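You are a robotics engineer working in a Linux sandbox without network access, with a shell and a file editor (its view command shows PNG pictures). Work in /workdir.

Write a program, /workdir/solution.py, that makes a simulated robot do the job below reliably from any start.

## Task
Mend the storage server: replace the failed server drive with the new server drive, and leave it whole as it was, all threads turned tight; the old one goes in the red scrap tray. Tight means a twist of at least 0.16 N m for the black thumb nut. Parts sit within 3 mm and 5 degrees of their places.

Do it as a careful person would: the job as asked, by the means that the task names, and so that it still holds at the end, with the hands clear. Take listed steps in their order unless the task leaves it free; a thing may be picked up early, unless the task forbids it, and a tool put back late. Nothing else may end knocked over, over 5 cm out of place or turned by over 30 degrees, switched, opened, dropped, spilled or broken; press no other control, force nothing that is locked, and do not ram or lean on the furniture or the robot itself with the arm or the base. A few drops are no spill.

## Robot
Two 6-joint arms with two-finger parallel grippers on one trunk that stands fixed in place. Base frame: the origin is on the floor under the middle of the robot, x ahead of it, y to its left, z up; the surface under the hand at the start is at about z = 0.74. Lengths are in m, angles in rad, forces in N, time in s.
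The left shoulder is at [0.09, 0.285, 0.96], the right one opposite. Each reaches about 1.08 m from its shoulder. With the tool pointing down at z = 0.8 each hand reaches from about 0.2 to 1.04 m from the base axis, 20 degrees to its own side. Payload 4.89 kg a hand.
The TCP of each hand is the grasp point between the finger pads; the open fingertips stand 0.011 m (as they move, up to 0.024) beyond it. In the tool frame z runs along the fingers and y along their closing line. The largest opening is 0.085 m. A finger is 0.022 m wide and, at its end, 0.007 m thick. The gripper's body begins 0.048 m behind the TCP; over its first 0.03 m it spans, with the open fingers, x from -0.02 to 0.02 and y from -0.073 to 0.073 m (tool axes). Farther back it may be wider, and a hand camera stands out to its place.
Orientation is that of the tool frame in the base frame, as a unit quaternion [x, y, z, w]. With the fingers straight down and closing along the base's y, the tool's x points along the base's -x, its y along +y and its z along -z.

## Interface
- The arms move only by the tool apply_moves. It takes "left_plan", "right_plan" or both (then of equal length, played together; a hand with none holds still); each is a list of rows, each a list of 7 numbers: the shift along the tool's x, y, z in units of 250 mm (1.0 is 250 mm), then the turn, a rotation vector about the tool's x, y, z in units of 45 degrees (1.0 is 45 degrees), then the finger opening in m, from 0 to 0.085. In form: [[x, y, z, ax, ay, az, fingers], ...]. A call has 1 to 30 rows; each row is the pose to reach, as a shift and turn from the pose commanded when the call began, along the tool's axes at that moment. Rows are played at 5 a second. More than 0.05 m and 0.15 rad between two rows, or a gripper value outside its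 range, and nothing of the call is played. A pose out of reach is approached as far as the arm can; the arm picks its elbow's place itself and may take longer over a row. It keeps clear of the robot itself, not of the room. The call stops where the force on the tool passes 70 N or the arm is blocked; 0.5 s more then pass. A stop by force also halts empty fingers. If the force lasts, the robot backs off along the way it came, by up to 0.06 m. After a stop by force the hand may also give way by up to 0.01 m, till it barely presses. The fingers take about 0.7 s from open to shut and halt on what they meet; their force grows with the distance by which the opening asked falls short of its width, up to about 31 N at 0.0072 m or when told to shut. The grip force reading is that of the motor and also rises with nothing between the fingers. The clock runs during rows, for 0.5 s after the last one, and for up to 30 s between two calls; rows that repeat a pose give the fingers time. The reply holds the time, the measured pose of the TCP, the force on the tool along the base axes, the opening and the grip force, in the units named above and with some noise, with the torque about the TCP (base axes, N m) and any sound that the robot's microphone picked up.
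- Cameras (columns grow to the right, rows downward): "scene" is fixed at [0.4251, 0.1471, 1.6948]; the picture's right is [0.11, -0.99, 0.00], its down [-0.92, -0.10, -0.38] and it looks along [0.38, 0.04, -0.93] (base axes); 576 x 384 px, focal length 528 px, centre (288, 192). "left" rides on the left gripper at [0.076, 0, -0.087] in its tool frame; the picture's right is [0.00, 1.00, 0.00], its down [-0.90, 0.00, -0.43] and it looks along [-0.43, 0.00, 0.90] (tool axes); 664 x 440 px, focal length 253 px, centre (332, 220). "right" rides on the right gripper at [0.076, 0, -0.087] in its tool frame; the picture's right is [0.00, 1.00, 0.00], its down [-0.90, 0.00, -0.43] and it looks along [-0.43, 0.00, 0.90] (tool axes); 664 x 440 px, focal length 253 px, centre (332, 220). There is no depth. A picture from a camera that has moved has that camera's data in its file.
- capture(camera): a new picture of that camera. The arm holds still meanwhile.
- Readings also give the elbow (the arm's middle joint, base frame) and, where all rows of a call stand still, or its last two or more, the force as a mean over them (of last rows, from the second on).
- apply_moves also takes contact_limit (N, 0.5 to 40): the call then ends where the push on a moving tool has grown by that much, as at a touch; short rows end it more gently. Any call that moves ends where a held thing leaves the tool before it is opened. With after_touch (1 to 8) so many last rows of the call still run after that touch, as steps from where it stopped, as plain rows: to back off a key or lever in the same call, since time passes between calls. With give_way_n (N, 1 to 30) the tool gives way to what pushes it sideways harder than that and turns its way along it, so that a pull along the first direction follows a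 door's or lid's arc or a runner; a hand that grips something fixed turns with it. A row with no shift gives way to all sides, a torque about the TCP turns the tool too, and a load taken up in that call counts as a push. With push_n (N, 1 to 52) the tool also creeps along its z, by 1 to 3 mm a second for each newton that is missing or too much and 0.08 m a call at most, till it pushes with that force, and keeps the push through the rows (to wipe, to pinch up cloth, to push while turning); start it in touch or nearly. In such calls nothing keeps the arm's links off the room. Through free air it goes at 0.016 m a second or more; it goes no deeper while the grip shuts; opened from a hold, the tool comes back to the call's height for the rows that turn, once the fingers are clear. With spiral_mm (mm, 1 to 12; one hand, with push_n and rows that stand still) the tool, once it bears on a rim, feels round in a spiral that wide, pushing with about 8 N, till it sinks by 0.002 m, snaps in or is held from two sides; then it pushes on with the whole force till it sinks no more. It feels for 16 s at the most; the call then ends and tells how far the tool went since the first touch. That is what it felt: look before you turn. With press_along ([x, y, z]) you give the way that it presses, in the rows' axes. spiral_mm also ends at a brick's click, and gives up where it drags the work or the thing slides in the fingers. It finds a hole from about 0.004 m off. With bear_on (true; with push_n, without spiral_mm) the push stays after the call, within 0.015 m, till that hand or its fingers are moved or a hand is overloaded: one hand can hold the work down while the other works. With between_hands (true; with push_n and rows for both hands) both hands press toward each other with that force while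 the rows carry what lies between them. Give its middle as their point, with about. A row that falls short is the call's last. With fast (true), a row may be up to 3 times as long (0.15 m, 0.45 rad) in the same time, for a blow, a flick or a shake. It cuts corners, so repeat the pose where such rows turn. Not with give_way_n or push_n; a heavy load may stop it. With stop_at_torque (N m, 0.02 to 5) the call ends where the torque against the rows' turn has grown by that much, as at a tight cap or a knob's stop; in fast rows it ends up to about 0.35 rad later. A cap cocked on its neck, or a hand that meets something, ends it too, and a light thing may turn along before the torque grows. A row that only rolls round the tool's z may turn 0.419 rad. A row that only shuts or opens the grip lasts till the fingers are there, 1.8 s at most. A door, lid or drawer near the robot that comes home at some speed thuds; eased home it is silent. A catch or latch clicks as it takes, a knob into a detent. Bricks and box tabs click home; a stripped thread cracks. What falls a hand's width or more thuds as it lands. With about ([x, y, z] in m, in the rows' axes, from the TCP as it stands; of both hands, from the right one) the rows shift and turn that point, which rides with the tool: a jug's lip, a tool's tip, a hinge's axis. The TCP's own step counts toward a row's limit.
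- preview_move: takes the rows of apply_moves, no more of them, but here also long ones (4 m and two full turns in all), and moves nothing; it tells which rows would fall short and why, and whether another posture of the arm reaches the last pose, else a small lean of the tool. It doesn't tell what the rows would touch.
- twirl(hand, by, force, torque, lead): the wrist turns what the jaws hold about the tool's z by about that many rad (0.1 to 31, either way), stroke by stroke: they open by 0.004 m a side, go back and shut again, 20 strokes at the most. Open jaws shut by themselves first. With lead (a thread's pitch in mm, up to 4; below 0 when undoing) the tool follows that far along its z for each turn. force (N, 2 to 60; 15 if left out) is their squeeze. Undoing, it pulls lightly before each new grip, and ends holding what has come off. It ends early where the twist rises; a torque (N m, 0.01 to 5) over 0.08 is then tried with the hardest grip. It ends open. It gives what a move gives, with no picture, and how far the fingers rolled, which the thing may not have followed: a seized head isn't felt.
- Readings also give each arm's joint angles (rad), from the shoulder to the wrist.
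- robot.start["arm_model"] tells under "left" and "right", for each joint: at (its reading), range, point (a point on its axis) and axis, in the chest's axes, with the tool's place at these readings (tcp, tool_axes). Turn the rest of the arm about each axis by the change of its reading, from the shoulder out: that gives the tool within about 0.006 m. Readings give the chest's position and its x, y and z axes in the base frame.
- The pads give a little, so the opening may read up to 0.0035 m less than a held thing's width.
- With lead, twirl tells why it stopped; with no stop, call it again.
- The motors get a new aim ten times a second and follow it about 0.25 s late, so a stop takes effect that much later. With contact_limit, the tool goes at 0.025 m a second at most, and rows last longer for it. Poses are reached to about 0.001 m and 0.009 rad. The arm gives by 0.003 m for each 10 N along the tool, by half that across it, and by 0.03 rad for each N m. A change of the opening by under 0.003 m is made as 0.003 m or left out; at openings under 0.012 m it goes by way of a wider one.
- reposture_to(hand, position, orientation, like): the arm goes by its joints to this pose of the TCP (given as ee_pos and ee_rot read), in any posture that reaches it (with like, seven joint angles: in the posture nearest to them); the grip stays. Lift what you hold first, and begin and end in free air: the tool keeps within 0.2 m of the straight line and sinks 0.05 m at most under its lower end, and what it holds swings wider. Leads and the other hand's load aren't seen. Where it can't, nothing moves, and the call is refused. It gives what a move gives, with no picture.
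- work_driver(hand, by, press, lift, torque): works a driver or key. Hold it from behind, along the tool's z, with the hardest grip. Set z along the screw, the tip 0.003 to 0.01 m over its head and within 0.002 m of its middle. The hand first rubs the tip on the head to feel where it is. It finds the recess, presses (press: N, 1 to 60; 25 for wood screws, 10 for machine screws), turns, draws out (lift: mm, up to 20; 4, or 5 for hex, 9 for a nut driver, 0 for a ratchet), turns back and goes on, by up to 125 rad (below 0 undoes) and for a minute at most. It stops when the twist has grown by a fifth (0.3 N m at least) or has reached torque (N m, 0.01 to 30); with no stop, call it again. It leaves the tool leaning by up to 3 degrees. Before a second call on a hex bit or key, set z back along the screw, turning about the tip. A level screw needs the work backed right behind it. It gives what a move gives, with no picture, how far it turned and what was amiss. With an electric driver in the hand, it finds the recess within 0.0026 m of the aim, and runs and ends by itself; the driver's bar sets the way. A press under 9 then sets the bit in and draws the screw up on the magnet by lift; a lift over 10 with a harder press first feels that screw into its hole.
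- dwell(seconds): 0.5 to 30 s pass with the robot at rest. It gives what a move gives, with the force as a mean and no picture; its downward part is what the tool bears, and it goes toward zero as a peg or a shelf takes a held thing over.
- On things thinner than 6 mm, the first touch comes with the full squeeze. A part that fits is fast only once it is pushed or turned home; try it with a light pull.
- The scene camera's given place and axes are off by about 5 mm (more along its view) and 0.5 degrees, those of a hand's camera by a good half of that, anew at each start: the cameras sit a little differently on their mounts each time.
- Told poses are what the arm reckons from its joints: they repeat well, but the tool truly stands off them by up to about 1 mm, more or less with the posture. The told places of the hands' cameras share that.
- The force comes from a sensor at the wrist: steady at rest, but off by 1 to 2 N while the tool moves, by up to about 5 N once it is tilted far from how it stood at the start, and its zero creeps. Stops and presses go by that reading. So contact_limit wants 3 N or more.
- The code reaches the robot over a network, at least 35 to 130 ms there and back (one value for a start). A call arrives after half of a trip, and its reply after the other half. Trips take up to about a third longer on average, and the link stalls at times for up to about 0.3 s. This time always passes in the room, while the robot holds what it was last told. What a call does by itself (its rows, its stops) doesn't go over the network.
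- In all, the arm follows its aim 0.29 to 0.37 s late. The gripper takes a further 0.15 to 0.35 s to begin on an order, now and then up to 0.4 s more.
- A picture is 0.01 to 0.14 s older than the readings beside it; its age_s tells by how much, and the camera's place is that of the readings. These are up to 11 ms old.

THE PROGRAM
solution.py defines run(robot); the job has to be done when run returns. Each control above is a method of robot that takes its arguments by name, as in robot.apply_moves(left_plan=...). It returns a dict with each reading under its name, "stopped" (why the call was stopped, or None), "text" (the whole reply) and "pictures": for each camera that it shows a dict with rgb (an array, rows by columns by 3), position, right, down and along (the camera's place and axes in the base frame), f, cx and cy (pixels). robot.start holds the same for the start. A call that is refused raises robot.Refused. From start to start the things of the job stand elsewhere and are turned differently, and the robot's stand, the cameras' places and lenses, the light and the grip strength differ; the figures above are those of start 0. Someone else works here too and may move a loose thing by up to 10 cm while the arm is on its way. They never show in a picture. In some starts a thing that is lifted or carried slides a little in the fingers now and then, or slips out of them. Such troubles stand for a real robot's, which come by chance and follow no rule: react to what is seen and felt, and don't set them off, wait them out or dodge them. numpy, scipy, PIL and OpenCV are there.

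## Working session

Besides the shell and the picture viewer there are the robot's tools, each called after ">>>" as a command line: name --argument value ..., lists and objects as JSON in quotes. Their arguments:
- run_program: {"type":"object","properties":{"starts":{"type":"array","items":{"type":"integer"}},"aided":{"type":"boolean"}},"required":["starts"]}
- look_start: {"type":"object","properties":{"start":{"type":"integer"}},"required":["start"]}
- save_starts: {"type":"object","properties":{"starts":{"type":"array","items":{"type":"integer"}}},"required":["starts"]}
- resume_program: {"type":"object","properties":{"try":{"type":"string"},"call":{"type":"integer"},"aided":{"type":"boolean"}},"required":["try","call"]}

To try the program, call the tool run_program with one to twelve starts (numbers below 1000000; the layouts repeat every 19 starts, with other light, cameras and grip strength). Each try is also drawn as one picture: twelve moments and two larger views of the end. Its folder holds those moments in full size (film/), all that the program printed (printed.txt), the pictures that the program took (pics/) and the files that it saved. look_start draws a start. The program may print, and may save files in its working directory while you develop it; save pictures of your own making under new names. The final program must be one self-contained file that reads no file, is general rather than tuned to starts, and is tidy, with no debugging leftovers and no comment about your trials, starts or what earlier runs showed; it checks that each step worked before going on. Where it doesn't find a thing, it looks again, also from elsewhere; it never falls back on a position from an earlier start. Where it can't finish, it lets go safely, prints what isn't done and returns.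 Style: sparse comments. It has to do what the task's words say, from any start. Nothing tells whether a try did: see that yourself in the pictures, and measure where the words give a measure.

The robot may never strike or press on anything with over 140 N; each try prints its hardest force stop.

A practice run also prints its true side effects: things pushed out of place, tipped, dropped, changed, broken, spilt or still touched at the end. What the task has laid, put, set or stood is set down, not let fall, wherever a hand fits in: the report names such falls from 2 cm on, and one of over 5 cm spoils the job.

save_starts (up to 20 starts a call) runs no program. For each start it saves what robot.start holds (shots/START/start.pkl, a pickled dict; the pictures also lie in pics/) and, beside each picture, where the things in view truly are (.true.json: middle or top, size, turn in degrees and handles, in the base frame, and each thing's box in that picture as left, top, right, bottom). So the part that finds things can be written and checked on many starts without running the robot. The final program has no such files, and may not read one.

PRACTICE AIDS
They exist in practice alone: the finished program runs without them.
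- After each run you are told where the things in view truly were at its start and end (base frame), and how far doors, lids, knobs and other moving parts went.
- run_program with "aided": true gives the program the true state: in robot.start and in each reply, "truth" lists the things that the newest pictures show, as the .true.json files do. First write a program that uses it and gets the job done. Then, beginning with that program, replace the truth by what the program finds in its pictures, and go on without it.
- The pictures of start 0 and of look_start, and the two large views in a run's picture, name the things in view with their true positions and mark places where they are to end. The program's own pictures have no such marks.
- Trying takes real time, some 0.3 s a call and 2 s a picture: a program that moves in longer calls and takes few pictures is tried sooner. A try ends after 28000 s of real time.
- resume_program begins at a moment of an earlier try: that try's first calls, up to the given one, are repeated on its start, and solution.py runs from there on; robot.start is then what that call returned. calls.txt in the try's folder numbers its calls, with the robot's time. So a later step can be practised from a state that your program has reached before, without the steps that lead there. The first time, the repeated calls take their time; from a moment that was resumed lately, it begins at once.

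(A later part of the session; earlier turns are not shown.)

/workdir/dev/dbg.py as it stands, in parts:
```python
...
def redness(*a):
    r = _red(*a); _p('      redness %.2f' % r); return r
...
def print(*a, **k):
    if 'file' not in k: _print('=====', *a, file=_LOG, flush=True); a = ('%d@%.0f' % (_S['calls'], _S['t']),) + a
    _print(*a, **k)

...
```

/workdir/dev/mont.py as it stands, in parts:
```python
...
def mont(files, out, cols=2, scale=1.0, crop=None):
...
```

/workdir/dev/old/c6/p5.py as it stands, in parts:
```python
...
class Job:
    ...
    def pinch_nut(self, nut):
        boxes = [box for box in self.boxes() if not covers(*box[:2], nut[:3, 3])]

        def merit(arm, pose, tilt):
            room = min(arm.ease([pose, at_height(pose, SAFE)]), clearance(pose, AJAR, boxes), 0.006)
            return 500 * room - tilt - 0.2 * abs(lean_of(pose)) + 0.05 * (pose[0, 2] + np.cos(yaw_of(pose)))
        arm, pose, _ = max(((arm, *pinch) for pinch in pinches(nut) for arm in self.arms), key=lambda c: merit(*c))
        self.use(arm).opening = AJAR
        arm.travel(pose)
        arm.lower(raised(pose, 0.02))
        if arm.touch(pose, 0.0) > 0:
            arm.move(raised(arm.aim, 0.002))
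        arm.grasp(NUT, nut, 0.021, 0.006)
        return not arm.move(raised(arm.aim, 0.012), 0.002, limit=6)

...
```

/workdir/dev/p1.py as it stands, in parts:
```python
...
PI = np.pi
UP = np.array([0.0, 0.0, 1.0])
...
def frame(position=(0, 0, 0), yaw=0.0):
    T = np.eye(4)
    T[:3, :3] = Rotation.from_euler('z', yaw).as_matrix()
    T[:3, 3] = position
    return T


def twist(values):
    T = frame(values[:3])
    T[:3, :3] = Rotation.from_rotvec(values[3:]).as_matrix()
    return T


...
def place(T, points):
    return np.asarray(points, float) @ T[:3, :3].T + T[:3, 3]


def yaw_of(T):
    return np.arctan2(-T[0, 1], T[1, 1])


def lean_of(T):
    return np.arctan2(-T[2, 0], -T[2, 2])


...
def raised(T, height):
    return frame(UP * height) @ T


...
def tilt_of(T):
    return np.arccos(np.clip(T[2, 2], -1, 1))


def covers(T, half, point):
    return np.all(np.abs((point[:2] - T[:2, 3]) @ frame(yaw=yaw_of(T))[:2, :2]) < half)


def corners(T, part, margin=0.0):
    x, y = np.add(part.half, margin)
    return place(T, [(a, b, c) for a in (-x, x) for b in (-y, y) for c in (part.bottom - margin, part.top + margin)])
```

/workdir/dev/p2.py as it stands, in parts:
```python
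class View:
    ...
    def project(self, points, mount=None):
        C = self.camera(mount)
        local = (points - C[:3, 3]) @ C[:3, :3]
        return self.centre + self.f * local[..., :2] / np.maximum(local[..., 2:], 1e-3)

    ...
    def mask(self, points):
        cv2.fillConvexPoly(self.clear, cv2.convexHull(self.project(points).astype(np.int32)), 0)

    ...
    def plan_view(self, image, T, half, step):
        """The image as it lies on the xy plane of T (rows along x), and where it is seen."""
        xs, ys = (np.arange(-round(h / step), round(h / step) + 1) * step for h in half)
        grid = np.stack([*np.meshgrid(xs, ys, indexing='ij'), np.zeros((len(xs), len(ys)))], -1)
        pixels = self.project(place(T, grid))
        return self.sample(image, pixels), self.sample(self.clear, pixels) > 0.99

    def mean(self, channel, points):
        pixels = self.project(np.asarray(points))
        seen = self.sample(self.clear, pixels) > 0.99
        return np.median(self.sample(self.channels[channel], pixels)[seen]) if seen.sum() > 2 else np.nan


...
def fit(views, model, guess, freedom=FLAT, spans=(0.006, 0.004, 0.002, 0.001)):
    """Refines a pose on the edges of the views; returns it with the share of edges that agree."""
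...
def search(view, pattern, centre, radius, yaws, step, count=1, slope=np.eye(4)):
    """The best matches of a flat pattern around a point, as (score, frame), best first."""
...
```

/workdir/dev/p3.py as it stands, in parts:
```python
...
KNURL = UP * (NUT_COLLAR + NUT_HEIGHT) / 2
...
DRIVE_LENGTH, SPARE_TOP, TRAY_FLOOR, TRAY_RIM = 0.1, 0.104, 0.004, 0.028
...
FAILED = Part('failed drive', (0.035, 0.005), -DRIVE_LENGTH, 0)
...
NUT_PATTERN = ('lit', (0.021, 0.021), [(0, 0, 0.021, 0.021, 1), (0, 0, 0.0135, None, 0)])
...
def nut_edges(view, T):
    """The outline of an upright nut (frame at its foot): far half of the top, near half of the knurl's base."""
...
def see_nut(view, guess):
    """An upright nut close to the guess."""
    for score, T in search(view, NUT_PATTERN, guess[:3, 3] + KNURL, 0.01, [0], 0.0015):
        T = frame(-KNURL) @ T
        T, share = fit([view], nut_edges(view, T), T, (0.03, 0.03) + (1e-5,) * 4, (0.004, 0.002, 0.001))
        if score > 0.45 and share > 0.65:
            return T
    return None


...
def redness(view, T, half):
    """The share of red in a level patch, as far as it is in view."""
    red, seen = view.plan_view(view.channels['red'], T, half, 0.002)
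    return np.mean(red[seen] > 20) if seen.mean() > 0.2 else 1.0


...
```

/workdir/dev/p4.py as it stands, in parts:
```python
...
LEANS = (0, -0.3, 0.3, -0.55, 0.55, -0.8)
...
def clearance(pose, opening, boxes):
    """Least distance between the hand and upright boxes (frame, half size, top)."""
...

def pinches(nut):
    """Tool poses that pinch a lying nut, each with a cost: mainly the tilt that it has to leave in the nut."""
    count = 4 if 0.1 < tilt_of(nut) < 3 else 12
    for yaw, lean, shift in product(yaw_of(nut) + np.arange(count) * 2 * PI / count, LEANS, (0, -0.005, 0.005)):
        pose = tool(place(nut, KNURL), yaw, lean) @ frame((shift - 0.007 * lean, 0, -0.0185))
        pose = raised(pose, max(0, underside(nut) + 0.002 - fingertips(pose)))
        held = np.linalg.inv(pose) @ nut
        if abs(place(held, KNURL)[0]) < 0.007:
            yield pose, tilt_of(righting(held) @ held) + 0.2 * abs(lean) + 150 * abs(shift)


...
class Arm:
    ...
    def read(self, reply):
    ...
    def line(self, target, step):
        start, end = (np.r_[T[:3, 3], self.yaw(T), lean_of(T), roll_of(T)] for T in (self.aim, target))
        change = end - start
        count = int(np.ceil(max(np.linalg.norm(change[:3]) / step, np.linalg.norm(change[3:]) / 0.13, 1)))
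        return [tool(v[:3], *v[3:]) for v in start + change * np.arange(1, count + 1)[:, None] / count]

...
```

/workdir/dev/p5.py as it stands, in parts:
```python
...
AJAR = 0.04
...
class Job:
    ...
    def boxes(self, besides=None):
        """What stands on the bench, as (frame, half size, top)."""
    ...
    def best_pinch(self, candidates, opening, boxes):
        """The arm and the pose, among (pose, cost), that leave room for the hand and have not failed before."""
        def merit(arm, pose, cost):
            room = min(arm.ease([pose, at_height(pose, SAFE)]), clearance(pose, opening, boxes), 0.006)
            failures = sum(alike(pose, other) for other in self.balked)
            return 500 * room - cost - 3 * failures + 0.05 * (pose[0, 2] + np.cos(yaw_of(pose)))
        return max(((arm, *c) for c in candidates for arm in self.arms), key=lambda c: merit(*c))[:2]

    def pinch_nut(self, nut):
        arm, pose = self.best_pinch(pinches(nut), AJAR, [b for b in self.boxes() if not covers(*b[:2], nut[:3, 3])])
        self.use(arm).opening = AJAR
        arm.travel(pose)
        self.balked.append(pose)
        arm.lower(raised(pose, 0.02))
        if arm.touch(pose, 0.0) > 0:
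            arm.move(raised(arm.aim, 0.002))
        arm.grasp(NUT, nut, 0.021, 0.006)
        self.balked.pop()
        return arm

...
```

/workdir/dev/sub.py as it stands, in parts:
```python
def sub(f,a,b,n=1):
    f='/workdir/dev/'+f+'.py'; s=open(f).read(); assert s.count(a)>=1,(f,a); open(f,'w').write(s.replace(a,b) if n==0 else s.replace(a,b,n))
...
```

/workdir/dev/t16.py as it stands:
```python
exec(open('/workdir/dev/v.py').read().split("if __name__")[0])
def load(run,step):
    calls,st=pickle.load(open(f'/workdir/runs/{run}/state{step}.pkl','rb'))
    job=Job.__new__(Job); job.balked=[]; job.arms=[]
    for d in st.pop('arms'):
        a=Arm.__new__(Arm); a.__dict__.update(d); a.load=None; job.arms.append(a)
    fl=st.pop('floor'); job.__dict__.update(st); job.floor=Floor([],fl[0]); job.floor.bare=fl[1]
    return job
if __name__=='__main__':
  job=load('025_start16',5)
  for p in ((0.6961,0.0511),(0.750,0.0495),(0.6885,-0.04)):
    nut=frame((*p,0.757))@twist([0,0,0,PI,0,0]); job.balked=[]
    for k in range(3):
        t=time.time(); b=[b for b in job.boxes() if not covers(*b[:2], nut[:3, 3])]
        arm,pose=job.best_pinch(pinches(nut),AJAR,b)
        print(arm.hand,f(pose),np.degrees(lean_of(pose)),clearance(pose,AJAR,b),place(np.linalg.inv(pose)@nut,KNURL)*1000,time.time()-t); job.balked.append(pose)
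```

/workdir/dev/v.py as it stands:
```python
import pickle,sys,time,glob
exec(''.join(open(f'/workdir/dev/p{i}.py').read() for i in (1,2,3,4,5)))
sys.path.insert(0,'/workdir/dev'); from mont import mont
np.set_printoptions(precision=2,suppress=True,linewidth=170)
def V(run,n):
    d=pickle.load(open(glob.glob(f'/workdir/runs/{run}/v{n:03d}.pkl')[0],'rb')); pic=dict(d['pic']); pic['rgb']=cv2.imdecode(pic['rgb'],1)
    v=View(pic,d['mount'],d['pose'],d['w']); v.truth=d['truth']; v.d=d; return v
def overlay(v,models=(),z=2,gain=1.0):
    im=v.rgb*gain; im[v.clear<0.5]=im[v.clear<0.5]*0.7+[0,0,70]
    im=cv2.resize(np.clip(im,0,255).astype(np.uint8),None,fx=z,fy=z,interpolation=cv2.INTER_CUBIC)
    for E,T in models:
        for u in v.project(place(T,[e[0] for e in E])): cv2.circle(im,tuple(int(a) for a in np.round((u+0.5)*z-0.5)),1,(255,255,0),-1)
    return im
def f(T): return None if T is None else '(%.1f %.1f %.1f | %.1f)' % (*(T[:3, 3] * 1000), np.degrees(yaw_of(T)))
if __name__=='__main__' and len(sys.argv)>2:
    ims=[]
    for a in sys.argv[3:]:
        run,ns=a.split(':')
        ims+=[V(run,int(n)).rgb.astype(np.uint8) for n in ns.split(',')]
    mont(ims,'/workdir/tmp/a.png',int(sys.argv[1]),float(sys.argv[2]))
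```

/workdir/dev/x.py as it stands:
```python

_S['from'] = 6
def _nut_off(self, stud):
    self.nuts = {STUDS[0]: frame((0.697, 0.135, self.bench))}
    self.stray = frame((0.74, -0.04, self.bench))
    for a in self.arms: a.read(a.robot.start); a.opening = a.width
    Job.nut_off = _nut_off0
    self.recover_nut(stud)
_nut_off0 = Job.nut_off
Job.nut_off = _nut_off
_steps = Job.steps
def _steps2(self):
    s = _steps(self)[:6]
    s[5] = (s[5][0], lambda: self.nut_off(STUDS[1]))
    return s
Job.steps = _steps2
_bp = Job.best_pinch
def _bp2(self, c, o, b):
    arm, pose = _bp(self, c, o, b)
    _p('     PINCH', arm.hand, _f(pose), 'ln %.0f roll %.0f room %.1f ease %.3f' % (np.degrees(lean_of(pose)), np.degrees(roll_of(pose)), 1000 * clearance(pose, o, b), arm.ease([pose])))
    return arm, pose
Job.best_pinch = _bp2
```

View /workdir/tmp/a.png

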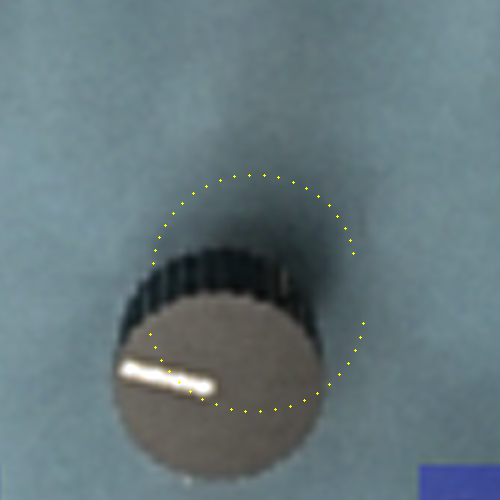

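>>> resume_program --try "031_start81" --call 83 --aided true

```text
start 81: the program ran to its end; ended at 744 s after 80 calls; force stops 0; side effects: none; picture: runs/034_start81/film.png
truly, at the start (base frame, m): storage server middle [0.789, 0.004, 0.804], turned -73.0 degrees; server hood middle [0.789, 0.004, 0.844], turned -73.0 degrees; server drive middle [0.813, 0.171, 0.794], turned -92.0 degrees; black thumb nut middle [0.768, 0.071, 0.867], turned -73.0 degrees; black thumb nut middle [0.81, -0.062, 0.867], turned -73.0 degrees; red scrap tray top [0.84, -0.173, 0.744], turned -90.0 degrees; socket frame middle [0.644, 0.307, 0.751], turned -90.0 degrees; tall thumb nut middle [0.758, 0.283, 0.763], turned 90.0 degrees; blue heat sink middle [0.712, 0.313, 0.752], turned -82.0 degrees; processor middle [0.642, 0.389, 0.755], turned 0.0 degrees; charger box middle [0.658, -0.464, 0.757], turned -2.0 degrees; gold heat sink middle [0.704, 0.387, 0.756], turned -94.0 degrees; tall thumb nut middle [0.803, 0.283, 0.763], turned 90.0 degrees; cooler tray middle [0.76, 0.343, 0.748], turned -90.0 degrees; cooler fan middle [0.77, 0.379, 0.751], turned -95.0 degrees; drive holder middle [0.813, 0.171, 0.757], turned -92.0 degrees
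truly, at the end (base frame, m): storage server middle [0.789, 0.004, 0.804], turned -73.0 degrees; server hood middle [0.79, 0.005, 0.844], turned -73.0 degrees; server drive middle [0.813, 0.171, 0.794], turned -92.0 degrees; black thumb nut middle [0.697, 0.135, 0.749], turned -129.0 degrees; black thumb nut middle [0.735, -0.032, 0.752], turned -166.0 degrees; red scrap tray top [0.84, -0.173, 0.744], turned -90.0 degrees; charger box middle [0.658, -0.464, 0.757], turned -2.0 degrees; processor middle [0.642, 0.389, 0.755], turned 0.0 degrees; mouse box middle [0.658, -0.559, 0.758], turned 3.0 degrees; socket frame middle [0.644, 0.307, 0.751], turned -90.0 degrees; gold heat sink middle [0.704, 0.387, 0.756], turned -94.0 degrees
148@553 taking off nut 2: something is in the way
164@599 taking off nut 2: something is in the way
180@646 taking off nut 2: something is in the way
196@692 taking off nut 2: something is in the way
212@738 taking off nut 2: something is in the way
214@744 Not done: taking off nut 2
```

```bash
cd /workdir; grep -v "LOOK\|look_about\|hood shift" runs/034_start81/log.txt | awk '!/posture/ || / 0\.[6-9][0-9] /' | cut -c1-190
```

```text
 131  515 l run<<module> (452.5 470.2 1100.9 | -0.2) ln -0 F [-0.6 -0.2  0. ] w 40.3 g 0
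 132  515 r run<<module> (706.0 -185.3 930.0 | 85.8) ln 0 F [-0.5  0.5  0.3] w 85.3 g 0
===== step 6 taking off nut 2
 133  515 l logged<attempt<run (452.5 470.2 1100.9 | -0.2) ln -0 F [-0.6 -0.2  0. ] w 40.3 g 0
 134  515 r logged<attempt<run (706.0 -185.3 930.0 | 85.8) ln 0 F [-0.5  0.5  0.3] w 85.3 g 0
 142  526      PINCH left (729.1 -34.0 768.4 | -0.0) ln 32 roll 0 room -5.0 ease 0.210
 143  540 r move<travel<park (449.3 -470.2 1098.2 | 0.2) ln 0 F [ 0.3  0.6 -0.3] w 85.3 g 0
 144  545 l move<travel<pinch_nut (729.1 -34.0 930.5 | 0.0) ln 31 F [ 0.5  0.4 -0.8] w 40.3 g 0
 145  549 l move<lower<pinch_nut (729.2 -34.3 877.4 | 0.1) ln 31 F [ 0.2 -0.1  0.3] w 40.9 g 0 touch
 146  550 l move<lower<pinch_nut (729.3 -34.0 881.5 | -0.0) ln 31 F [ 1.1  0.3 -1. ] w 40.3 g 0
 147  552 l move<lower<pinch_nut (729.1 -34.3 877.3 | 0.0) ln 32 F [0.2 0.3 0.6] w 40.9 g 1 touch
 148  553 l move<lower<pinch_nut (729.9 -34.2 881.4 | 0.1) ln 31 F [ 1.1  0.3 -0.7] w 40.3 g 0
===== taking off nut 2: something is in the way
 149  555 l move<rise<back_off (729.8 -34.1 930.0 | 0.0) ln 31 F [ 1.   0.4 -1.1] w 40.3 g 0
 150  559 l move<travel<park (450.2 470.3 1099.9 | -0.1) ln -0 F [-0.5 -0.2  0.1] w 40.3 g 0
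 158  573       posture [734.  -36.  740.2] 0.61 (735.5 -34.0 758.2 | -180.0) tilt 180
 158  573      PINCH left (728.4 -38.1 768.4 | 30.0) ln 17 roll 0 room -3.2 ease 0.145
 159  586 r move<travel<park (449.3 -469.8 1099.5 | -0.1) ln -0 F [-0.3  0.4  0.1] w 85.3 g 0
 160  591 l move<travel<pinch_nut (728.2 -38.0 930.3 | 30.0) ln 17 F [0.3 0.2 0.1] w 40.3 g 0
 161  595 l move<lower<pinch_nut (728.9 -38.0 876.9 | 30.0) ln 17 F [-0.3  0.5  1.3] w 40.3 g 0 touch
 162  596 l move<lower<pinch_nut (728.6 -37.9 879.8 | 30.0) ln 17 F [ 0.   0.8 -0.2] w 40.3 g 0
 163  598 l move<lower<pinch_nut (728.8 -38.3 877.2 | 30.0) ln 17 F [-0.8  1.   2.8] w 40.3 g 0 touch
 164  599 l move<lower<pinch_nut (728.8 -38.1 880.7 | 30.0) ln 17 F [0.1 0.3 0. ] w 40.3 g 0
===== taking off nut 2: something is in the way
 165  601 l move<rise<back_off (728.7 -38.2 929.5 | 30.0) ln 17 F [ 0.2  0.1 -0.2] w 40.3 g 0
 166  605 l move<travel<park (450.7 470.9 1099.9 | -0.0) ln -0 F [-0.4 -0.2  0.3] w 40.3 g 0
 174  619      PINCH left (724.4 -40.4 766.8 | -150.0) ln -46 roll 0 room -4.9 ease 0.168
 175  632 r move<travel<park (449.7 -470.2 1098.5 | -0.1) ln 0 F [0.3 0.5 0. ] w 85.3 g 0
 176  637 l move<travel<pinch_nut (724.0 -40.2 929.5 | -149.9) ln -46 F [ 1.   1.3 -0.3] w 40.3 g 0
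 177  642 l move<lower<pinch_nut (723.6 -40.6 868.3 | -149.9) ln -46 F [0.7 0.6 0.1] w 40.9 g 0 touch
 178  643 l move<lower<pinch_nut (724.5 -40.2 872.8 | -149.9) ln -46 F [ 1.   0.7 -0.5] w 40.3 g 0
 179  644 l move<lower<pinch_nut (723.6 -41.0 868.4 | -149.9) ln -46 F [-0.6  0.3  0.1] w 40.3 g 0 touch
 180  646 l move<lower<pinch_nut (723.9 -40.9 872.7 | -149.9) ln -46 F [ 0.7  0.1 -0.7] w 40.3 g 0
===== taking off nut 2: something is in the way
 181  647 l move<rise<back_off (723.8 -41.1 930.6 | -149.8) ln -46 F [ 0.9  0.4 -0.9] w 40.3 g 0
 182  653 l move<travel<park (452.4 470.7 1101.5 | -0.2) ln -0 F [-0.1 -0.2  0.5] w 40.3 g 0
 190  666      PINCH left (729.1 -34.0 768.4 | -0.0) ln 32 roll 0 room -5.0 ease 0.210
 191  680 r move<travel<park (449.2 -469.3 1099.7 | -0.1) ln -0 F [-0.1  0.   0.3] w 85.3 g 0
 192  684 l move<travel<pinch_nut (729.0 -34.1 929.9 | -0.1) ln 32 F [ 0.5  0.2 -0.7] w 40.3 g 0
 193  688 l move<lower<pinch_nut (729.4 -33.5 877.1 | -0.1) ln 31 F [-0.3 -0.4  0.3] w 40.9 g 0 touch
 194  690 l move<lower<pinch_nut (729.6 -33.3 880.9 | -0.1) ln 32 F [ 0.9 -0.4 -1. ] w 40.3 g 0
 195  691 l move<lower<pinch_nut (729.5 -33.8 876.9 | 0.0) ln 32 F [-0.3  0.   0.1] w 40.9 g 0 touch
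 196  692 l move<lower<pinch_nut (729.3 -33.7 881.1 | -0.1) ln 32 F [ 1.  -0.4 -0.9] w 40.3 g 0
===== taking off nut 2: something is in the way
 197  694 l move<rise<back_off (729.3 -33.6 930.0 | -0.1) ln 32 F [ 0.7  0.  -1. ] w 40.3 g 0
 198  699 l move<travel<park (450.7 471.4 1098.3 | -0.1) ln -0 F [-0.4 -0.5  0.1] w 40.3 g 0
 206  712      PINCH left (728.4 -38.1 768.4 | 30.0) ln 17 roll 0 room -3.2 ease 0.145
 207  725 r move<travel<park (449.9 -470.5 1099.6 | -0.0) ln -0 F [ 0.1  0.7 -0.2] w 85.3 g 0
 208  730 l move<travel<pinch_nut (728.8 -37.8 929.5 | 29.7) ln 17 F [0.3 0.4 0.2] w 40.3 g 0
 209  734 l move<lower<pinch_nut (728.6 -38.0 876.6 | 29.7) ln 17 F [-0.3  0.7  1.6] w 40.3 g 0 touch
 210  735 l move<lower<pinch_nut (728.5 -38.1 880.2 | 29.7) ln 17 F [ 0.4  0.2 -0.4] w 40.3 g 0
 211  736 l move<lower<pinch_nut (728.4 -38.2 876.8 | 29.7) ln 17 F [-0.8  0.4  1.4] w 40.3 g 0 touch
 212  738 l move<lower<pinch_nut (728.6 -37.9 880.3 | 29.8) ln 17 F [-0.1  0.1 -0.7] w 40.3 g 0
===== taking off nut 2: something is in the way
===== step 7 drawing back
 213  740 l move<rise<back_off (728.6 -37.9 929.8 | 29.8) ln 17 F [ 0.5 -0.1 -0.4] w 40.3 g 0
 214  744 l move<travel<park (448.4 468.5 1102.4 | 0.2) ln -0 F [-0.2 -0.6 -0.3] w 40.3 g 0
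===== Not done: taking off nut 2
```

```bash
cd /workdir; mkdir -p dev/old/c7; cp dev/p?.py dev/old/c7/; cp dev/x.py dev/old/x_wall.py; cd dev; cat sub.py; cat > /tmp/e.py <<'E'
from sub import *
sub('p4','''def pinches(nut):
    """Tool poses that pinch a lying nut, each with a cost: mainly the tilt that it has to leave in the nut."""
    count = 4 if 0.1 < tilt_of(nut) < 3 else 12
    for yaw, lean, shift in product(yaw_of(nut) + np.arange(count) * 2 * PI / count, LEANS, (0, -0.005, 0.005)):
''','''def pinches(nut, walls):
    """Tool poses that pinch a lying nut, square to it or to the walls; the cost is mainly the tilt left in it."""
    count = 4 if 0.1 < tilt_of(nut) < 3 else 12
    yaws = [*yaw_of(nut) + np.arange(count) * 2 * PI / count, *yaw_of(walls) + np.arange(4) * PI / 2]
    for yaw, lean, shift in product(yaws, LEANS, (0, -0.005, 0.005)):
''')
sub('p5','''        arm, pose = self.best_pinch(pinches(nut), AJAR, [b for b in self.boxes() if not covers(*b[:2], nut[:3, 3])])
''','''        boxes = [box for box in self.boxes() if not covers(*box[:2], nut[:3, 3])]
        arm, pose = self.best_pinch(pinches(nut, self.server), AJAR, boxes)
''')
sub('p3','''    red, seen = view.plan_view(view.channels['red'], T, half, 0.002)
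    return np.mean(red[seen] > 20) if seen.mean() > 0.2 else 1.0
''','''    red, seen = view.plan_view(view.channels['red'] - 0.25 * view.channels['grey'], T, half, 0.002)
    return np.mean(red[seen] > 5) if seen.mean() > 0.2 else 1.0
''')
E
PYTHONPATH=. python3 /tmp/e.py; cd ..
cat > /tmp/t.py <<'E'
exec(open('/workdir/dev/t16.py').read().split("if __name__=='__main__':\n  job")[0])
job=load('033_start81',6)
for nm,nut in (('misread',frame((0.7355,-0.034,0.7582),PI)@twist([0,0,0,0,PI,0])),('side',frame((0.735,-0.032,0.7517),np.radians(107))@twist([0,0,0,0,PI/2,0])@frame(-KNURL)),('diag',frame((0.733,-0.032,0.7517),np.radians(60))@twist([0,0,0,0,PI/2,0])@frame(-KNURL))):
    job.balked=[]
    for k in range(4):
        b=[b for b in job.boxes() if not covers(*b[:2], nut[:3, 3])]
        arm,pose=job.best_pinch(pinches(nut,job.server),AJAR,b)
        print(nm,arm.hand,f(pose),round(np.degrees(lean_of(pose))),'room %.1f'%(1000*clearance(pose,AJAR,b)),place(np.linalg.inv(pose)@nut,KNURL)*1000); job.balked.append(pose)
E
python3 /tmp/t.py
cat > /tmp/t2.py <<'E'
exec(open('/workdir/dev/v.py').read().split("if __name__")[0])
import re,os
rows=[]
for log in sorted(glob.glob('/workdir/runs/*/log.txt')):
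    run=log.split('/')[-2]; n=None; tray=None; L=open(log).read().split('\n')
    for i,l in enumerate(L):
        m=re.search(r'LOOK v(\d+)',l)
        if m: n=int(m[1])
        m=re.search(r'see_tray \((\S+) (\S+) (\S+) \| (\S+)\)',l)
        if m: tray=frame(np.array([float(m[k]) for k in (1,2,3)])/1000,np.radians(float(m[4])))
        m=re.search(r'redness (\S+)',l)
        if m and tray is not None and os.path.exists(f'/workdir/runs/{run}/v{n:03d}.pkl'):
            v=V(run,n); held=v.d['w']>0.06 and v.d['w']<0.075 and v.d['pose'][2,3]<0.9
            if held:
                t=[t for t in v.truth if 'failed' in t['name'] and 'centre' in t]
                if t:
                    c=np.array(t[0]['centre']); P=v.d['pose']; T=P@twist([0,0,0,0,PI,0])@frame(yaw=PI/2); T[:3,3]=c+0.05*T[:3,2]; v.mask(corners(T,FAILED,0.006))
                rows.append(('there',run,n,float(m[1]),redness(v,tray,(0.072,0.057))))
            else: rows.append(('empty',run,n,float(m[1]),redness(v, raised(tray, TRAY_FLOOR + 0.01 - TRAY_RIM), (0.05, 0.035))))
for k in ('there','empty'):
    print(k,len([r for r in rows if r[0]==k])); print(' '.join('%.2f>%.2f'%r[3:] for r in rows if r[0]==k))
E
python3 /tmp/t2.py
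```

```text
def sub(f,a,b,n=1):
    f='/workdir/dev/'+f+'.py'; s=open(f).read(); assert s.count(a)>=1,(f,a); open(f,'w').write(s.replace(a,b) if n==0 else s.replace(a,b,n))
def cut(f,a,b,new):
    f='/workdir/dev/'+f+'.py'; s=open(f).read(); i=s.index(a); j=s.index(b,i) if b else len(s); open(f,'w').write(s[:i]+new+s[j:])
misread left (727.6 -36.4 768.4 | 17.2) 17 room 1.9 [-1.46  0.   23.14]
misread left (723.2 -37.8 766.8 | -162.8) -46 room 0.1 [-5.47  0.   23.23]
misread left (727.6 -36.4 768.4 | 17.2) 17 room 1.9 [-1.46  0.   23.14]
misread left (723.2 -37.8 766.8 | -162.8) -46 room 0.1 [-5.47  0.   23.23]
side left (727.1 -34.4 768.5 | 17.2) 17 room 1.8 [-2.9  0.  18.5]
side left (722.7 -35.8 766.6 | -162.8) -46 room 0.0 [-1.74  0.   19.61]
side left (727.1 -34.4 768.5 | 17.2) 17 room 1.8 [-2.9  0.  18.5]
side left (722.7 -35.8 766.6 | -162.8) -46 room 0.0 [-1.74  0.   19.61]
diag left (725.1 -34.4 768.5 | 17.2) 17 room 3.7 [-2.9  0.  18.5]
diag left (720.7 -35.8 766.6 | -162.8) -46 room 1.9 [-1.74  0.   19.61]
diag left (725.1 -34.4 768.5 | 17.2) 17 room 3.7 [-2.9  0.  18.5]
diag left (720.7 -35.8 766.6 | -162.8) -46 room 1.9 [-1.74  0.   19.61]
there 31
1.00>1.00 1.00>1.00 1.00>1.00 1.00>1.00 1.00>1.00 1.00>1.00 1.00>1.00 1.00>1.00 1.00>1.00 1.00>1.00 1.00>1.00 1.00>1.00 1.00>1.00 1.00>1.00 1.00>1.00 1.00>1.00 1.00>1.00 1.00>1.00 1.00>1.00 1.00>1.00 1.00>1.00 1.00>1.00 1.00>1.00 1.00>1.00 1.00>1.00 1.00>1.00 1.00>1.00 1.00>1.00 1.00>1.00 1.00>1.00 1.00>1.00
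empty 32
0.41>0.36 0.39>0.36 0.20>0.20 0.16>0.17 0.19>0.19 0.15>0.17 0.40>0.37 0.43>0.38 0.46>0.40 0.22>0.20 0.17>0.17 0.48>0.38 0.71>0.39 0.37>0.33 0.38>0.34 0.14>0.15 0.40>0.37 0.45>0.37 0.21>0.21 0.39>0.34 0.43>0.34 0.73>0.40 0.40>0.35 0.18>0.18 0.52>0.48 0.40>0.37 0.40>0.35 0.14>0.14 0.39>0.35 0.47>0.39 0.82>0.39 0.56>0.39
```

```bash
cd /workdir/dev; cat > /tmp/e.py <<'E'
from sub import *
sub('p3','''    for score, T in search(view, NUT_PATTERN, guess[:3, 3] + KNURL, 0.01, [0], 0.0015):
        T = frame(-KNURL) @ T
        T, share = fit([view], nut_edges(view, T), T, (0.03, 0.03) + (1e-5,) * 4, (0.004, 0.002, 0.001))
        if score > 0.45 and share > 0.65:
            return T
''','''    for score, match in search(view, NUT_PATTERN, guess[:3, 3] + KNURL, 0.01, [0], 0.0015):
        for T in (frame(-KNURL) @ match, frame(guess[:3, 3])):
            T, share = fit([view], nut_edges(view, T), T, (0.03, 0.03) + (1e-5,) * 4, (0.004, 0.002, 0.001))
            if score > 0.45 and share > 0.65:
                return T
''')
E
PYTHONPATH=. python3 /tmp/e.py; cd ..; cat > /tmp/t.py <<'E'
exec(open('/workdir/dev/v.py').read().split("if __name__")[0])
print(f(see_nut(V('033_start92',16),frame((0.6906,0.105,0.74)))))
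D=pickle.load(open('tmp/drops.pkl','rb'))
ims=[]
for i,(run,ns,name,t) in enumerate(D):
    print(i,run,ns,name,{k:(np.round(v,3) if k in('centre','size') else v) for k,v in t.items() if k not in ('name','box')})
    for n in ns:
        v=V(run,n); u=v.project(np.array(t['centre'])); im=cv2.getRectSubPix(v.rgb,(200,200),tuple(float(a) for a in u))
        im=np.clip(im*1.2,0,255).astype(np.uint8); cv2.putText(im,str(i),(3,14),0,0.5,(255,255,0),1); ims.append(im)
mont(ims[:48],'tmp/a.png',8,1.0); mont(ims[48:],'tmp/b.png',8,1.0)
E
python3 /tmp/t.py; cat dev/old/x_drive.py
```

```text
(690.7 104.8 740.0 | 0.0)
0 023_start0 [26, 27, 28, 29] failed server drive {'centre': array([ 0.8 , -0.06,  0.79]), 'size': array([0.01, 0.07, 0.1 ]), 'yaw': 179.0, 'tilt': 0, 'foot_top_z': [0.744, 0.844]}
1 023_start0 [32, 33, 34, 35] server drive {'centre': array([0.72, 0.11, 0.79]), 'size': array([0.01, 0.07, 0.1 ]), 'yaw': -95.0, 'tilt': 71, 'foot_top_z': [0.74, 0.84]}
2 023_start1 [26, 27, 28, 29] failed server drive {'centre': array([ 0.78, -0.16,  0.78]), 'size': array([0.01, 0.07, 0.1 ]), 'yaw': 20.0, 'tilt': 90, 'foot_top_z': [0.744, 0.815]}
3 023_start1 [32, 33, 34, 35] server drive {'centre': array([0.83, 0.22, 0.79]), 'size': array([0.01, 0.07, 0.1 ]), 'yaw': -87.0, 'tilt': 0, 'foot_top_z': [0.744, 0.844]}
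4 023_start12 [26, 27, 28, 29] failed server drive {'centre': array([ 0.54, -0.09,  0.8 ]), 'size': array([0.01, 0.07, 0.1 ]), 'yaw': -117.0, 'tilt': 0, 'foot_top_z': [0.751, 0.851]}
5 023_start12 [32, 33, 34, 35] server drive {'centre': array([0.58, 0.03, 0.79]), 'size': array([0.01, 0.07, 0.1 ]), 'yaw': -112.0, 'tilt': 0, 'foot_top_z': [0.74, 0.84]}
6 023_start14 [26, 27, 28, 29] failed server drive {'centre': array([ 0.47, -0.3 ,  0.74]), 'size': array([0.01, 0.07, 0.1 ]), 'yaw': 39.0, 'tilt': 90, 'foot_top_z': [0.74, 0.749]}
7 023_start14 [32, 33, 34, 35] server drive {'centre': array([0.73, 0.04, 0.78]), 'size': array([0.01, 0.07, 0.1 ]), 'yaw': -88.0, 'tilt': 90, 'foot_top_z': [0.74, 0.81]}
8 023_start16 [26, 27, 28, 29] failed server drive {'centre': array([ 0.87, -0.13,  0.78]), 'size': array([0.01, 0.07, 0.1 ]), 'yaw': 4.0, 'tilt': 142, 'foot_top_z': [0.74, 0.825]}
9 023_start16 [32, 33, 34, 35] server drive {'centre': array([0.55, 0.09, 0.76]), 'size': array([0.01, 0.07, 0.1 ]), 'yaw': 121.0, 'tilt': 112, 'foot_top_z': [0.74, 0.787]}
10 023_start18 [26, 27, 28, 29] failed server drive {'centre': array([0.7 , 0.04, 0.8 ]), 'size': array([0.01, 0.07, 0.1 ]), 'yaw': -32.0, 'tilt': 0, 'foot_top_z': [0.751, 0.851]}
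11 023_start18 [32, 33, 34, 35] server drive {'centre': array([0.62, 0.14, 0.79]), 'size': array([0.01, 0.07, 0.1 ]), 'yaw': -75.0, 'tilt': 0, 'foot_top_z': [0.74, 0.84]}
12 023_start2 [26, 27, 28, 29] failed server drive {'centre': array([0.67, 0.1 , 0.85]), 'size': array([0.01, 0.07, 0.1 ]), 'yaw': -113.0, 'tilt': 7, 'foot_top_z': [0.794, 0.901]}
13 023_start2 [32, 33, 34, 35] server drive {'centre': array([0.86, 0.05, 0.78]), 'size': array([0.01, 0.07, 0.1 ]), 'yaw': -121.0, 'tilt': 90, 'foot_top_z': [0.74, 0.81]}
14 023_start4 [26, 27, 28, 29] failed server drive {'centre': array([0.55, 0.06, 0.83]), 'size': array([0.01, 0.07, 0.1 ]), 'yaw': -123.0, 'tilt': 46, 'foot_top_z': [0.771, 0.891]}
15 023_start4 [32, 33, 34, 35] server drive {'centre': array([0.41, 0.14, 0.74]), 'size': array([0.01, 0.07, 0.1 ]), 'yaw': -13.0, 'tilt': 90, 'foot_top_z': [0.74, 0.75]}
16 023_start5 [28, 29, 30, 31] failed server drive {'centre': array([0.8 , 0.01, 0.85]), 'size': array([0.01, 0.07, 0.1 ]), 'yaw': 47.0, 'tilt': 90, 'foot_top_z': [0.85, 0.859]}
17 023_start5 [34, 35, 36, 37] server drive {'centre': array([ 0.79, -0.01,  0.91]), 'size': array([0.01, 0.07, 0.1 ]), 'yaw': -73.0, 'tilt': 10, 'foot_top_z': [0.853, 0.963]}
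18 023_start7 [28, 29, 30, 31] failed server drive {'centre': array([ 0.81, -0.1 ,  0.8 ]), 'size': array([0.01, 0.07, 0.1 ]), 'yaw': -179.0, 'tilt': 68, 'foot_top_z': [0.744, 0.846]}
19 023_start7 [34, 35, 36, 37] server drive {'centre': array([0.89, 0.24, 0.77]), 'size': array([0.01, 0.07, 0.1 ]), 'yaw': 110.0, 'tilt': 113, 'foot_top_z': [0.74, 0.796]}
20 023_start9 [28, 29, 30, 31] failed server drive {'centre': array([ 0.82, -0.05,  0.8 ]), 'size': array([0.01, 0.07, 0.1 ]), 'yaw': -86.0, 'tilt': 0, 'foot_top_z': [0.751, 0.851]}
21 023_start9 [34, 35, 36, 37] server drive {'centre': array([0.97, 0.01, 0.74]), 'size': array([0.01, 0.07, 0.1 ]), 'yaw': 10.0, 'tilt': 90, 'foot_top_z': [0.74, 0.749]}

def _drop(job, arm, a, b, rng):
    u = rng.uniform(-0.25, 1.1)
    if u < 0:
        arm.move(raised(arm.aim, (arm.cruising(arm.aim) - arm.height) * -u * 4), 0.02, loose=True)
    else:
        u = min(u, 1)
        arm.travel(tool(a[:3, 3] + u * (b[:3, 3] - a[:3, 3]), arm.yaw(a) + u * (arm.yaw(b) - arm.yaw(a)), lean_of(a) + u * (lean_of(b) - lean_of(a))))
    where = arm.pose @ arm.held
    print('drop', arm.load.name, '%.2f' % u, _f(where))
    arm.jaws(min(arm.width + 0.008, WIDE))
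    arm.rise(1.0)
    job.look_about(where[:2, 3])
    print([(t['name'], t['centre'], t['tilt']) for t in _S['truth'] if 'centre' in t and t['name'].endswith('server drive') and abs(t['centre'][2] - 0.8) > 0.0005])

def run(robot):
    rng = np.random.default_rng(int(robot.start['pictures']['scene']['rgb'].sum()))
    job = Job(robot)
    for s in job.steps()[:8]:
        if not job.attempt(*s): return
    job.attempt('nothing', lambda: None)
    arm = job.pull_drive()
    _drop(job, arm, arm.aim, tool(job.tray[:3, 3] + (0.04, 0, 0)), rng)
    slot = job.server @ frame((0, job.bay, BAY_TOP))
    arm = job.pick_spare(slot)
    _drop(job, arm, arm.aim, delivering(slot @ frame((-0.11 * rng.integers(2), 0, 0)), arm.held), rng)
    job.attempt('drawing back', job.withdraw)
```

View /workdir/tmp/a.png

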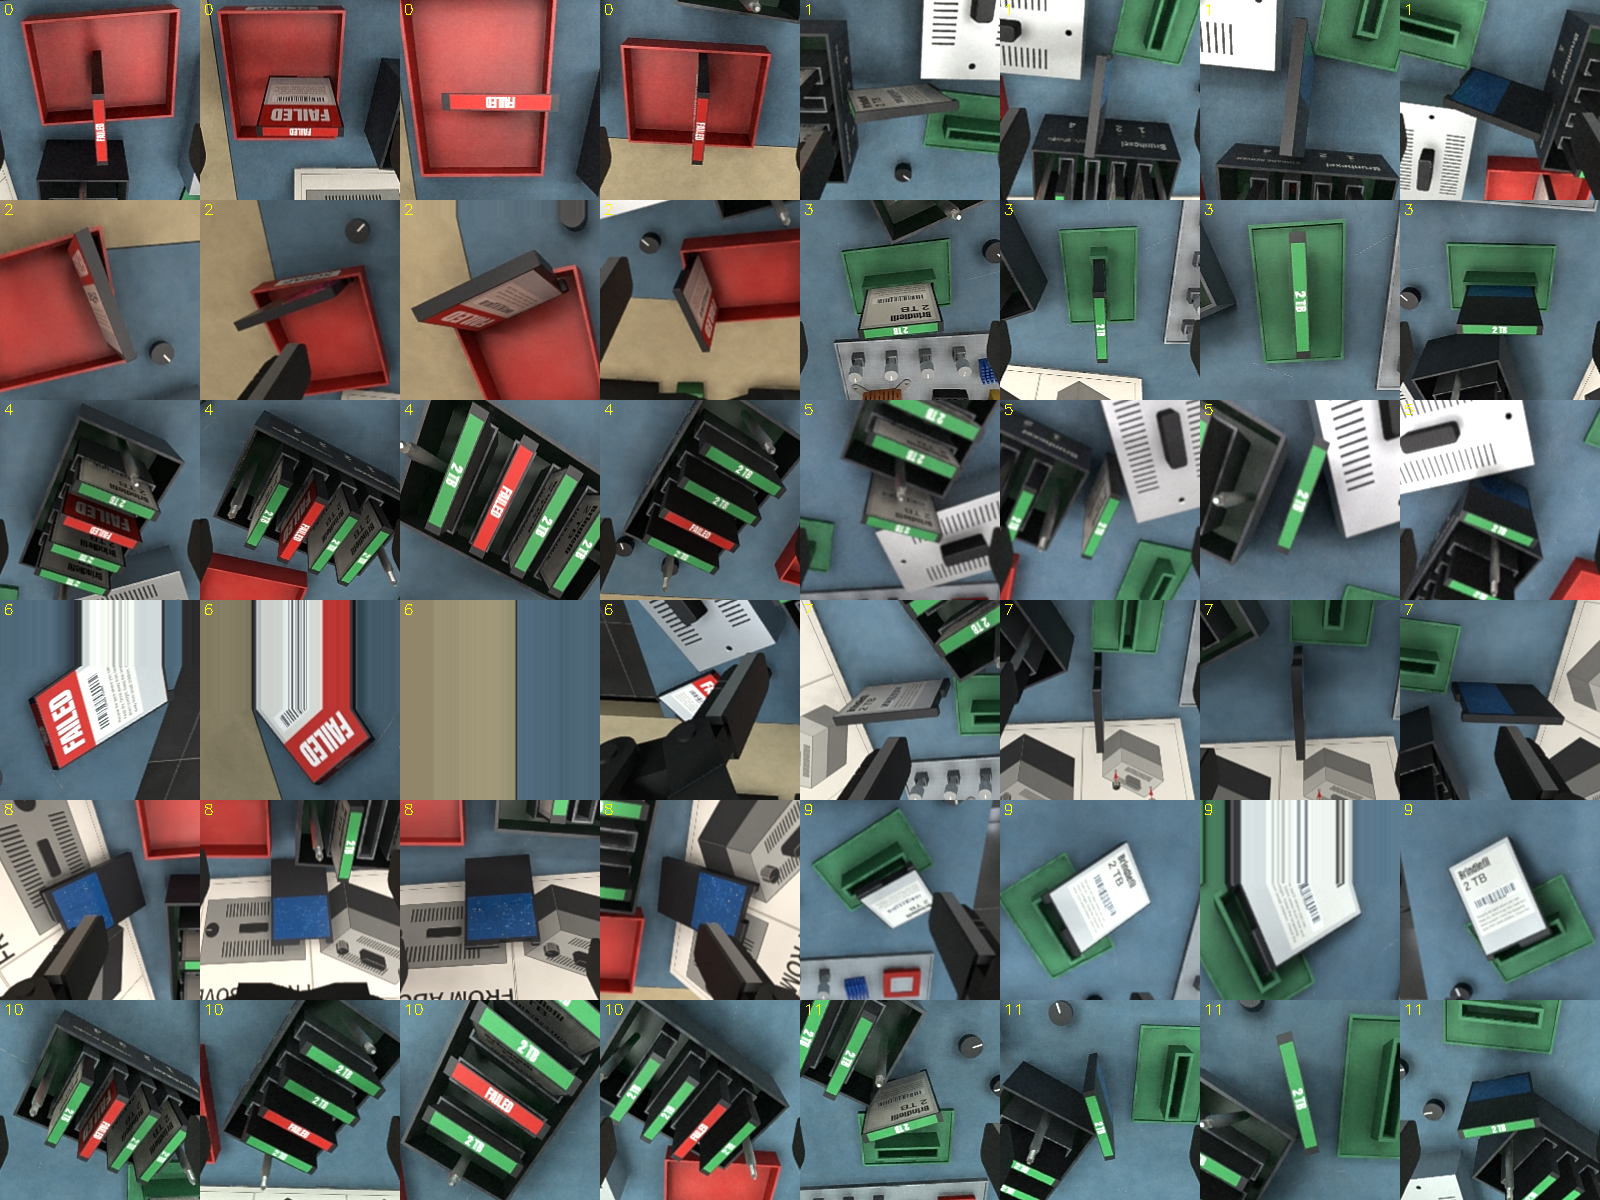

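View /workdir/tmp/b.png

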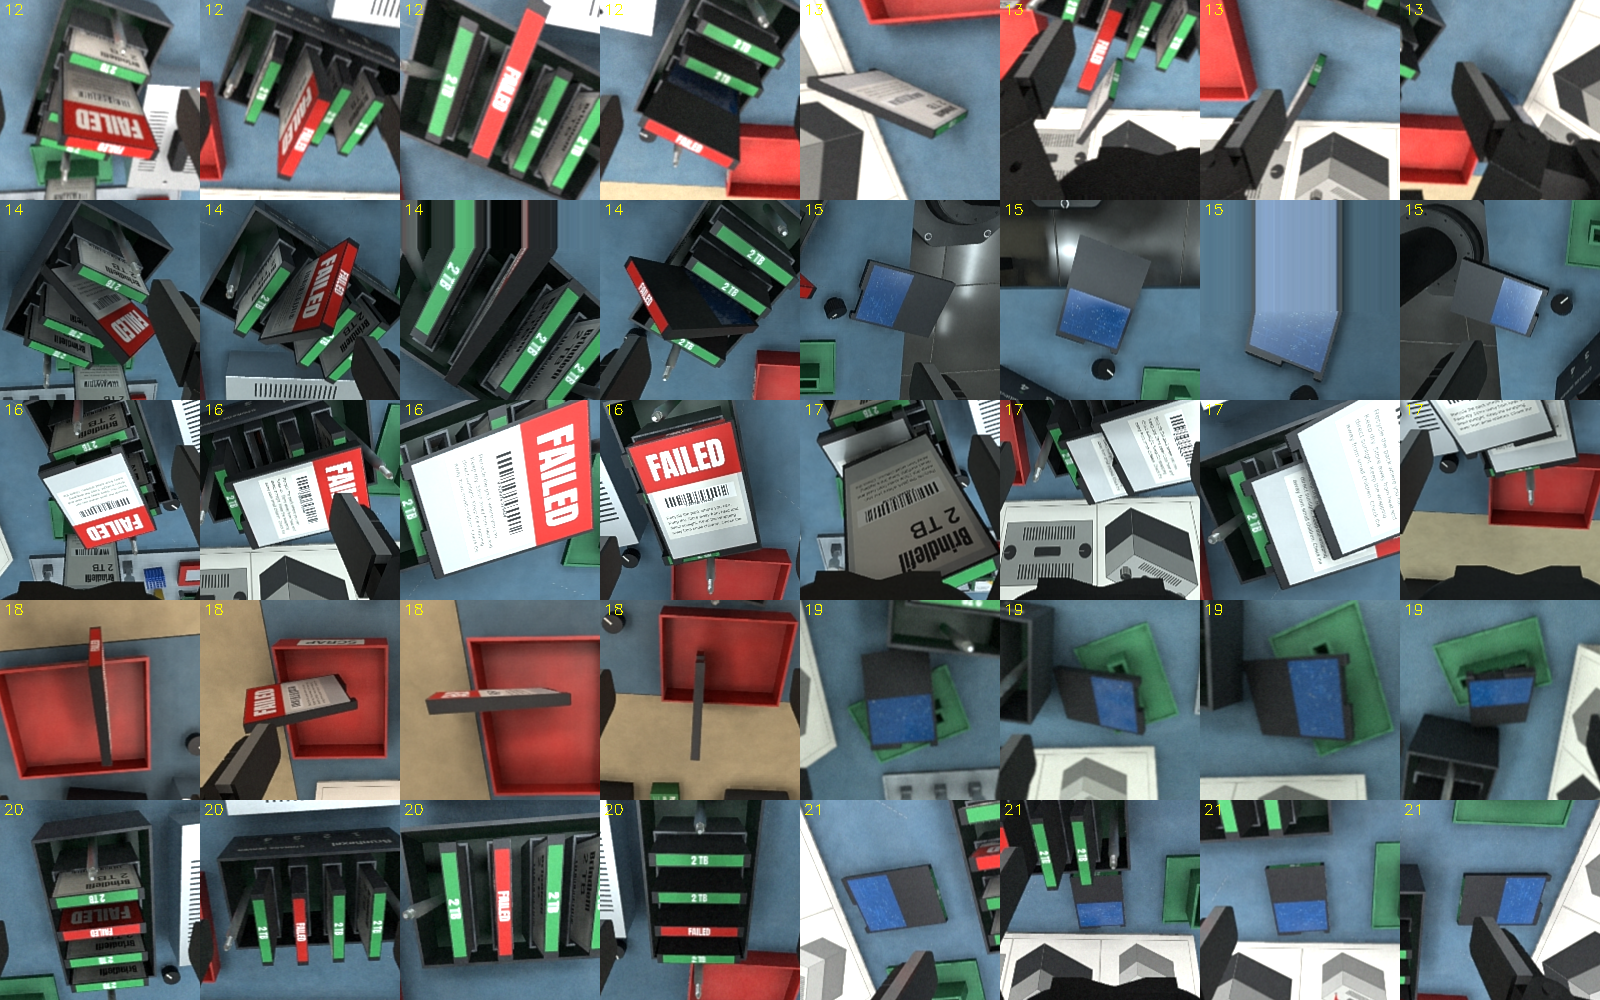

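```bash
cd /workdir; cat > /tmp/t.py <<'E'
exec(open('/workdir/dev/v.py').read().split("if __name__")[0])
D=pickle.load(open('tmp/drops.pkl','rb'))
ims=[]
def show(v,T):
    im,seen=v.plan_view(v.rgb,T,(0.06,0.045),0.0002)
    im=np.clip(im*1.3,0,255).astype(np.uint8).copy()
    for k in range(-5,6):
        cv2.line(im,(0,300+k*50),(12,300+k*50),(255,255,0)); cv2.line(im,(438,300+k*50),(450,300+k*50),(255,255,0))
    for k in range(-4,5): cv2.line(im,(225+k*50,0),(225+k*50,12),(255,255,0)); cv2.line(im,(225+k*50,588),(225+k*50,600),(255,255,0))
    ims.append(im)
for i,k in ((16,3),(21,2),(15,1)):
    run,ns,name,t=D[i]; c=np.array(t['centre']); print(c,t['yaw'])
    show(V(run,ns[k]),frame(c+0.0047*UP,np.radians(t['yaw'])))
run,ns,name,t=D[3]; c=np.array(t['centre'])
T=frame(c,np.radians(t['yaw']+90))@frame((0,-0.0047,0))@twist([0,0,0,PI/2,0,0])@frame(yaw=-PI/2)
show(V(run,ns[0]),T)
mont(ims,'tmp/a.png',4,1.0)
E
python3 /tmp/t.py
```

```text
[0.8  0.01 0.85] 47.0
[0.97 0.01 0.74] 10.0
[0.41 0.14 0.74] -13.0
```

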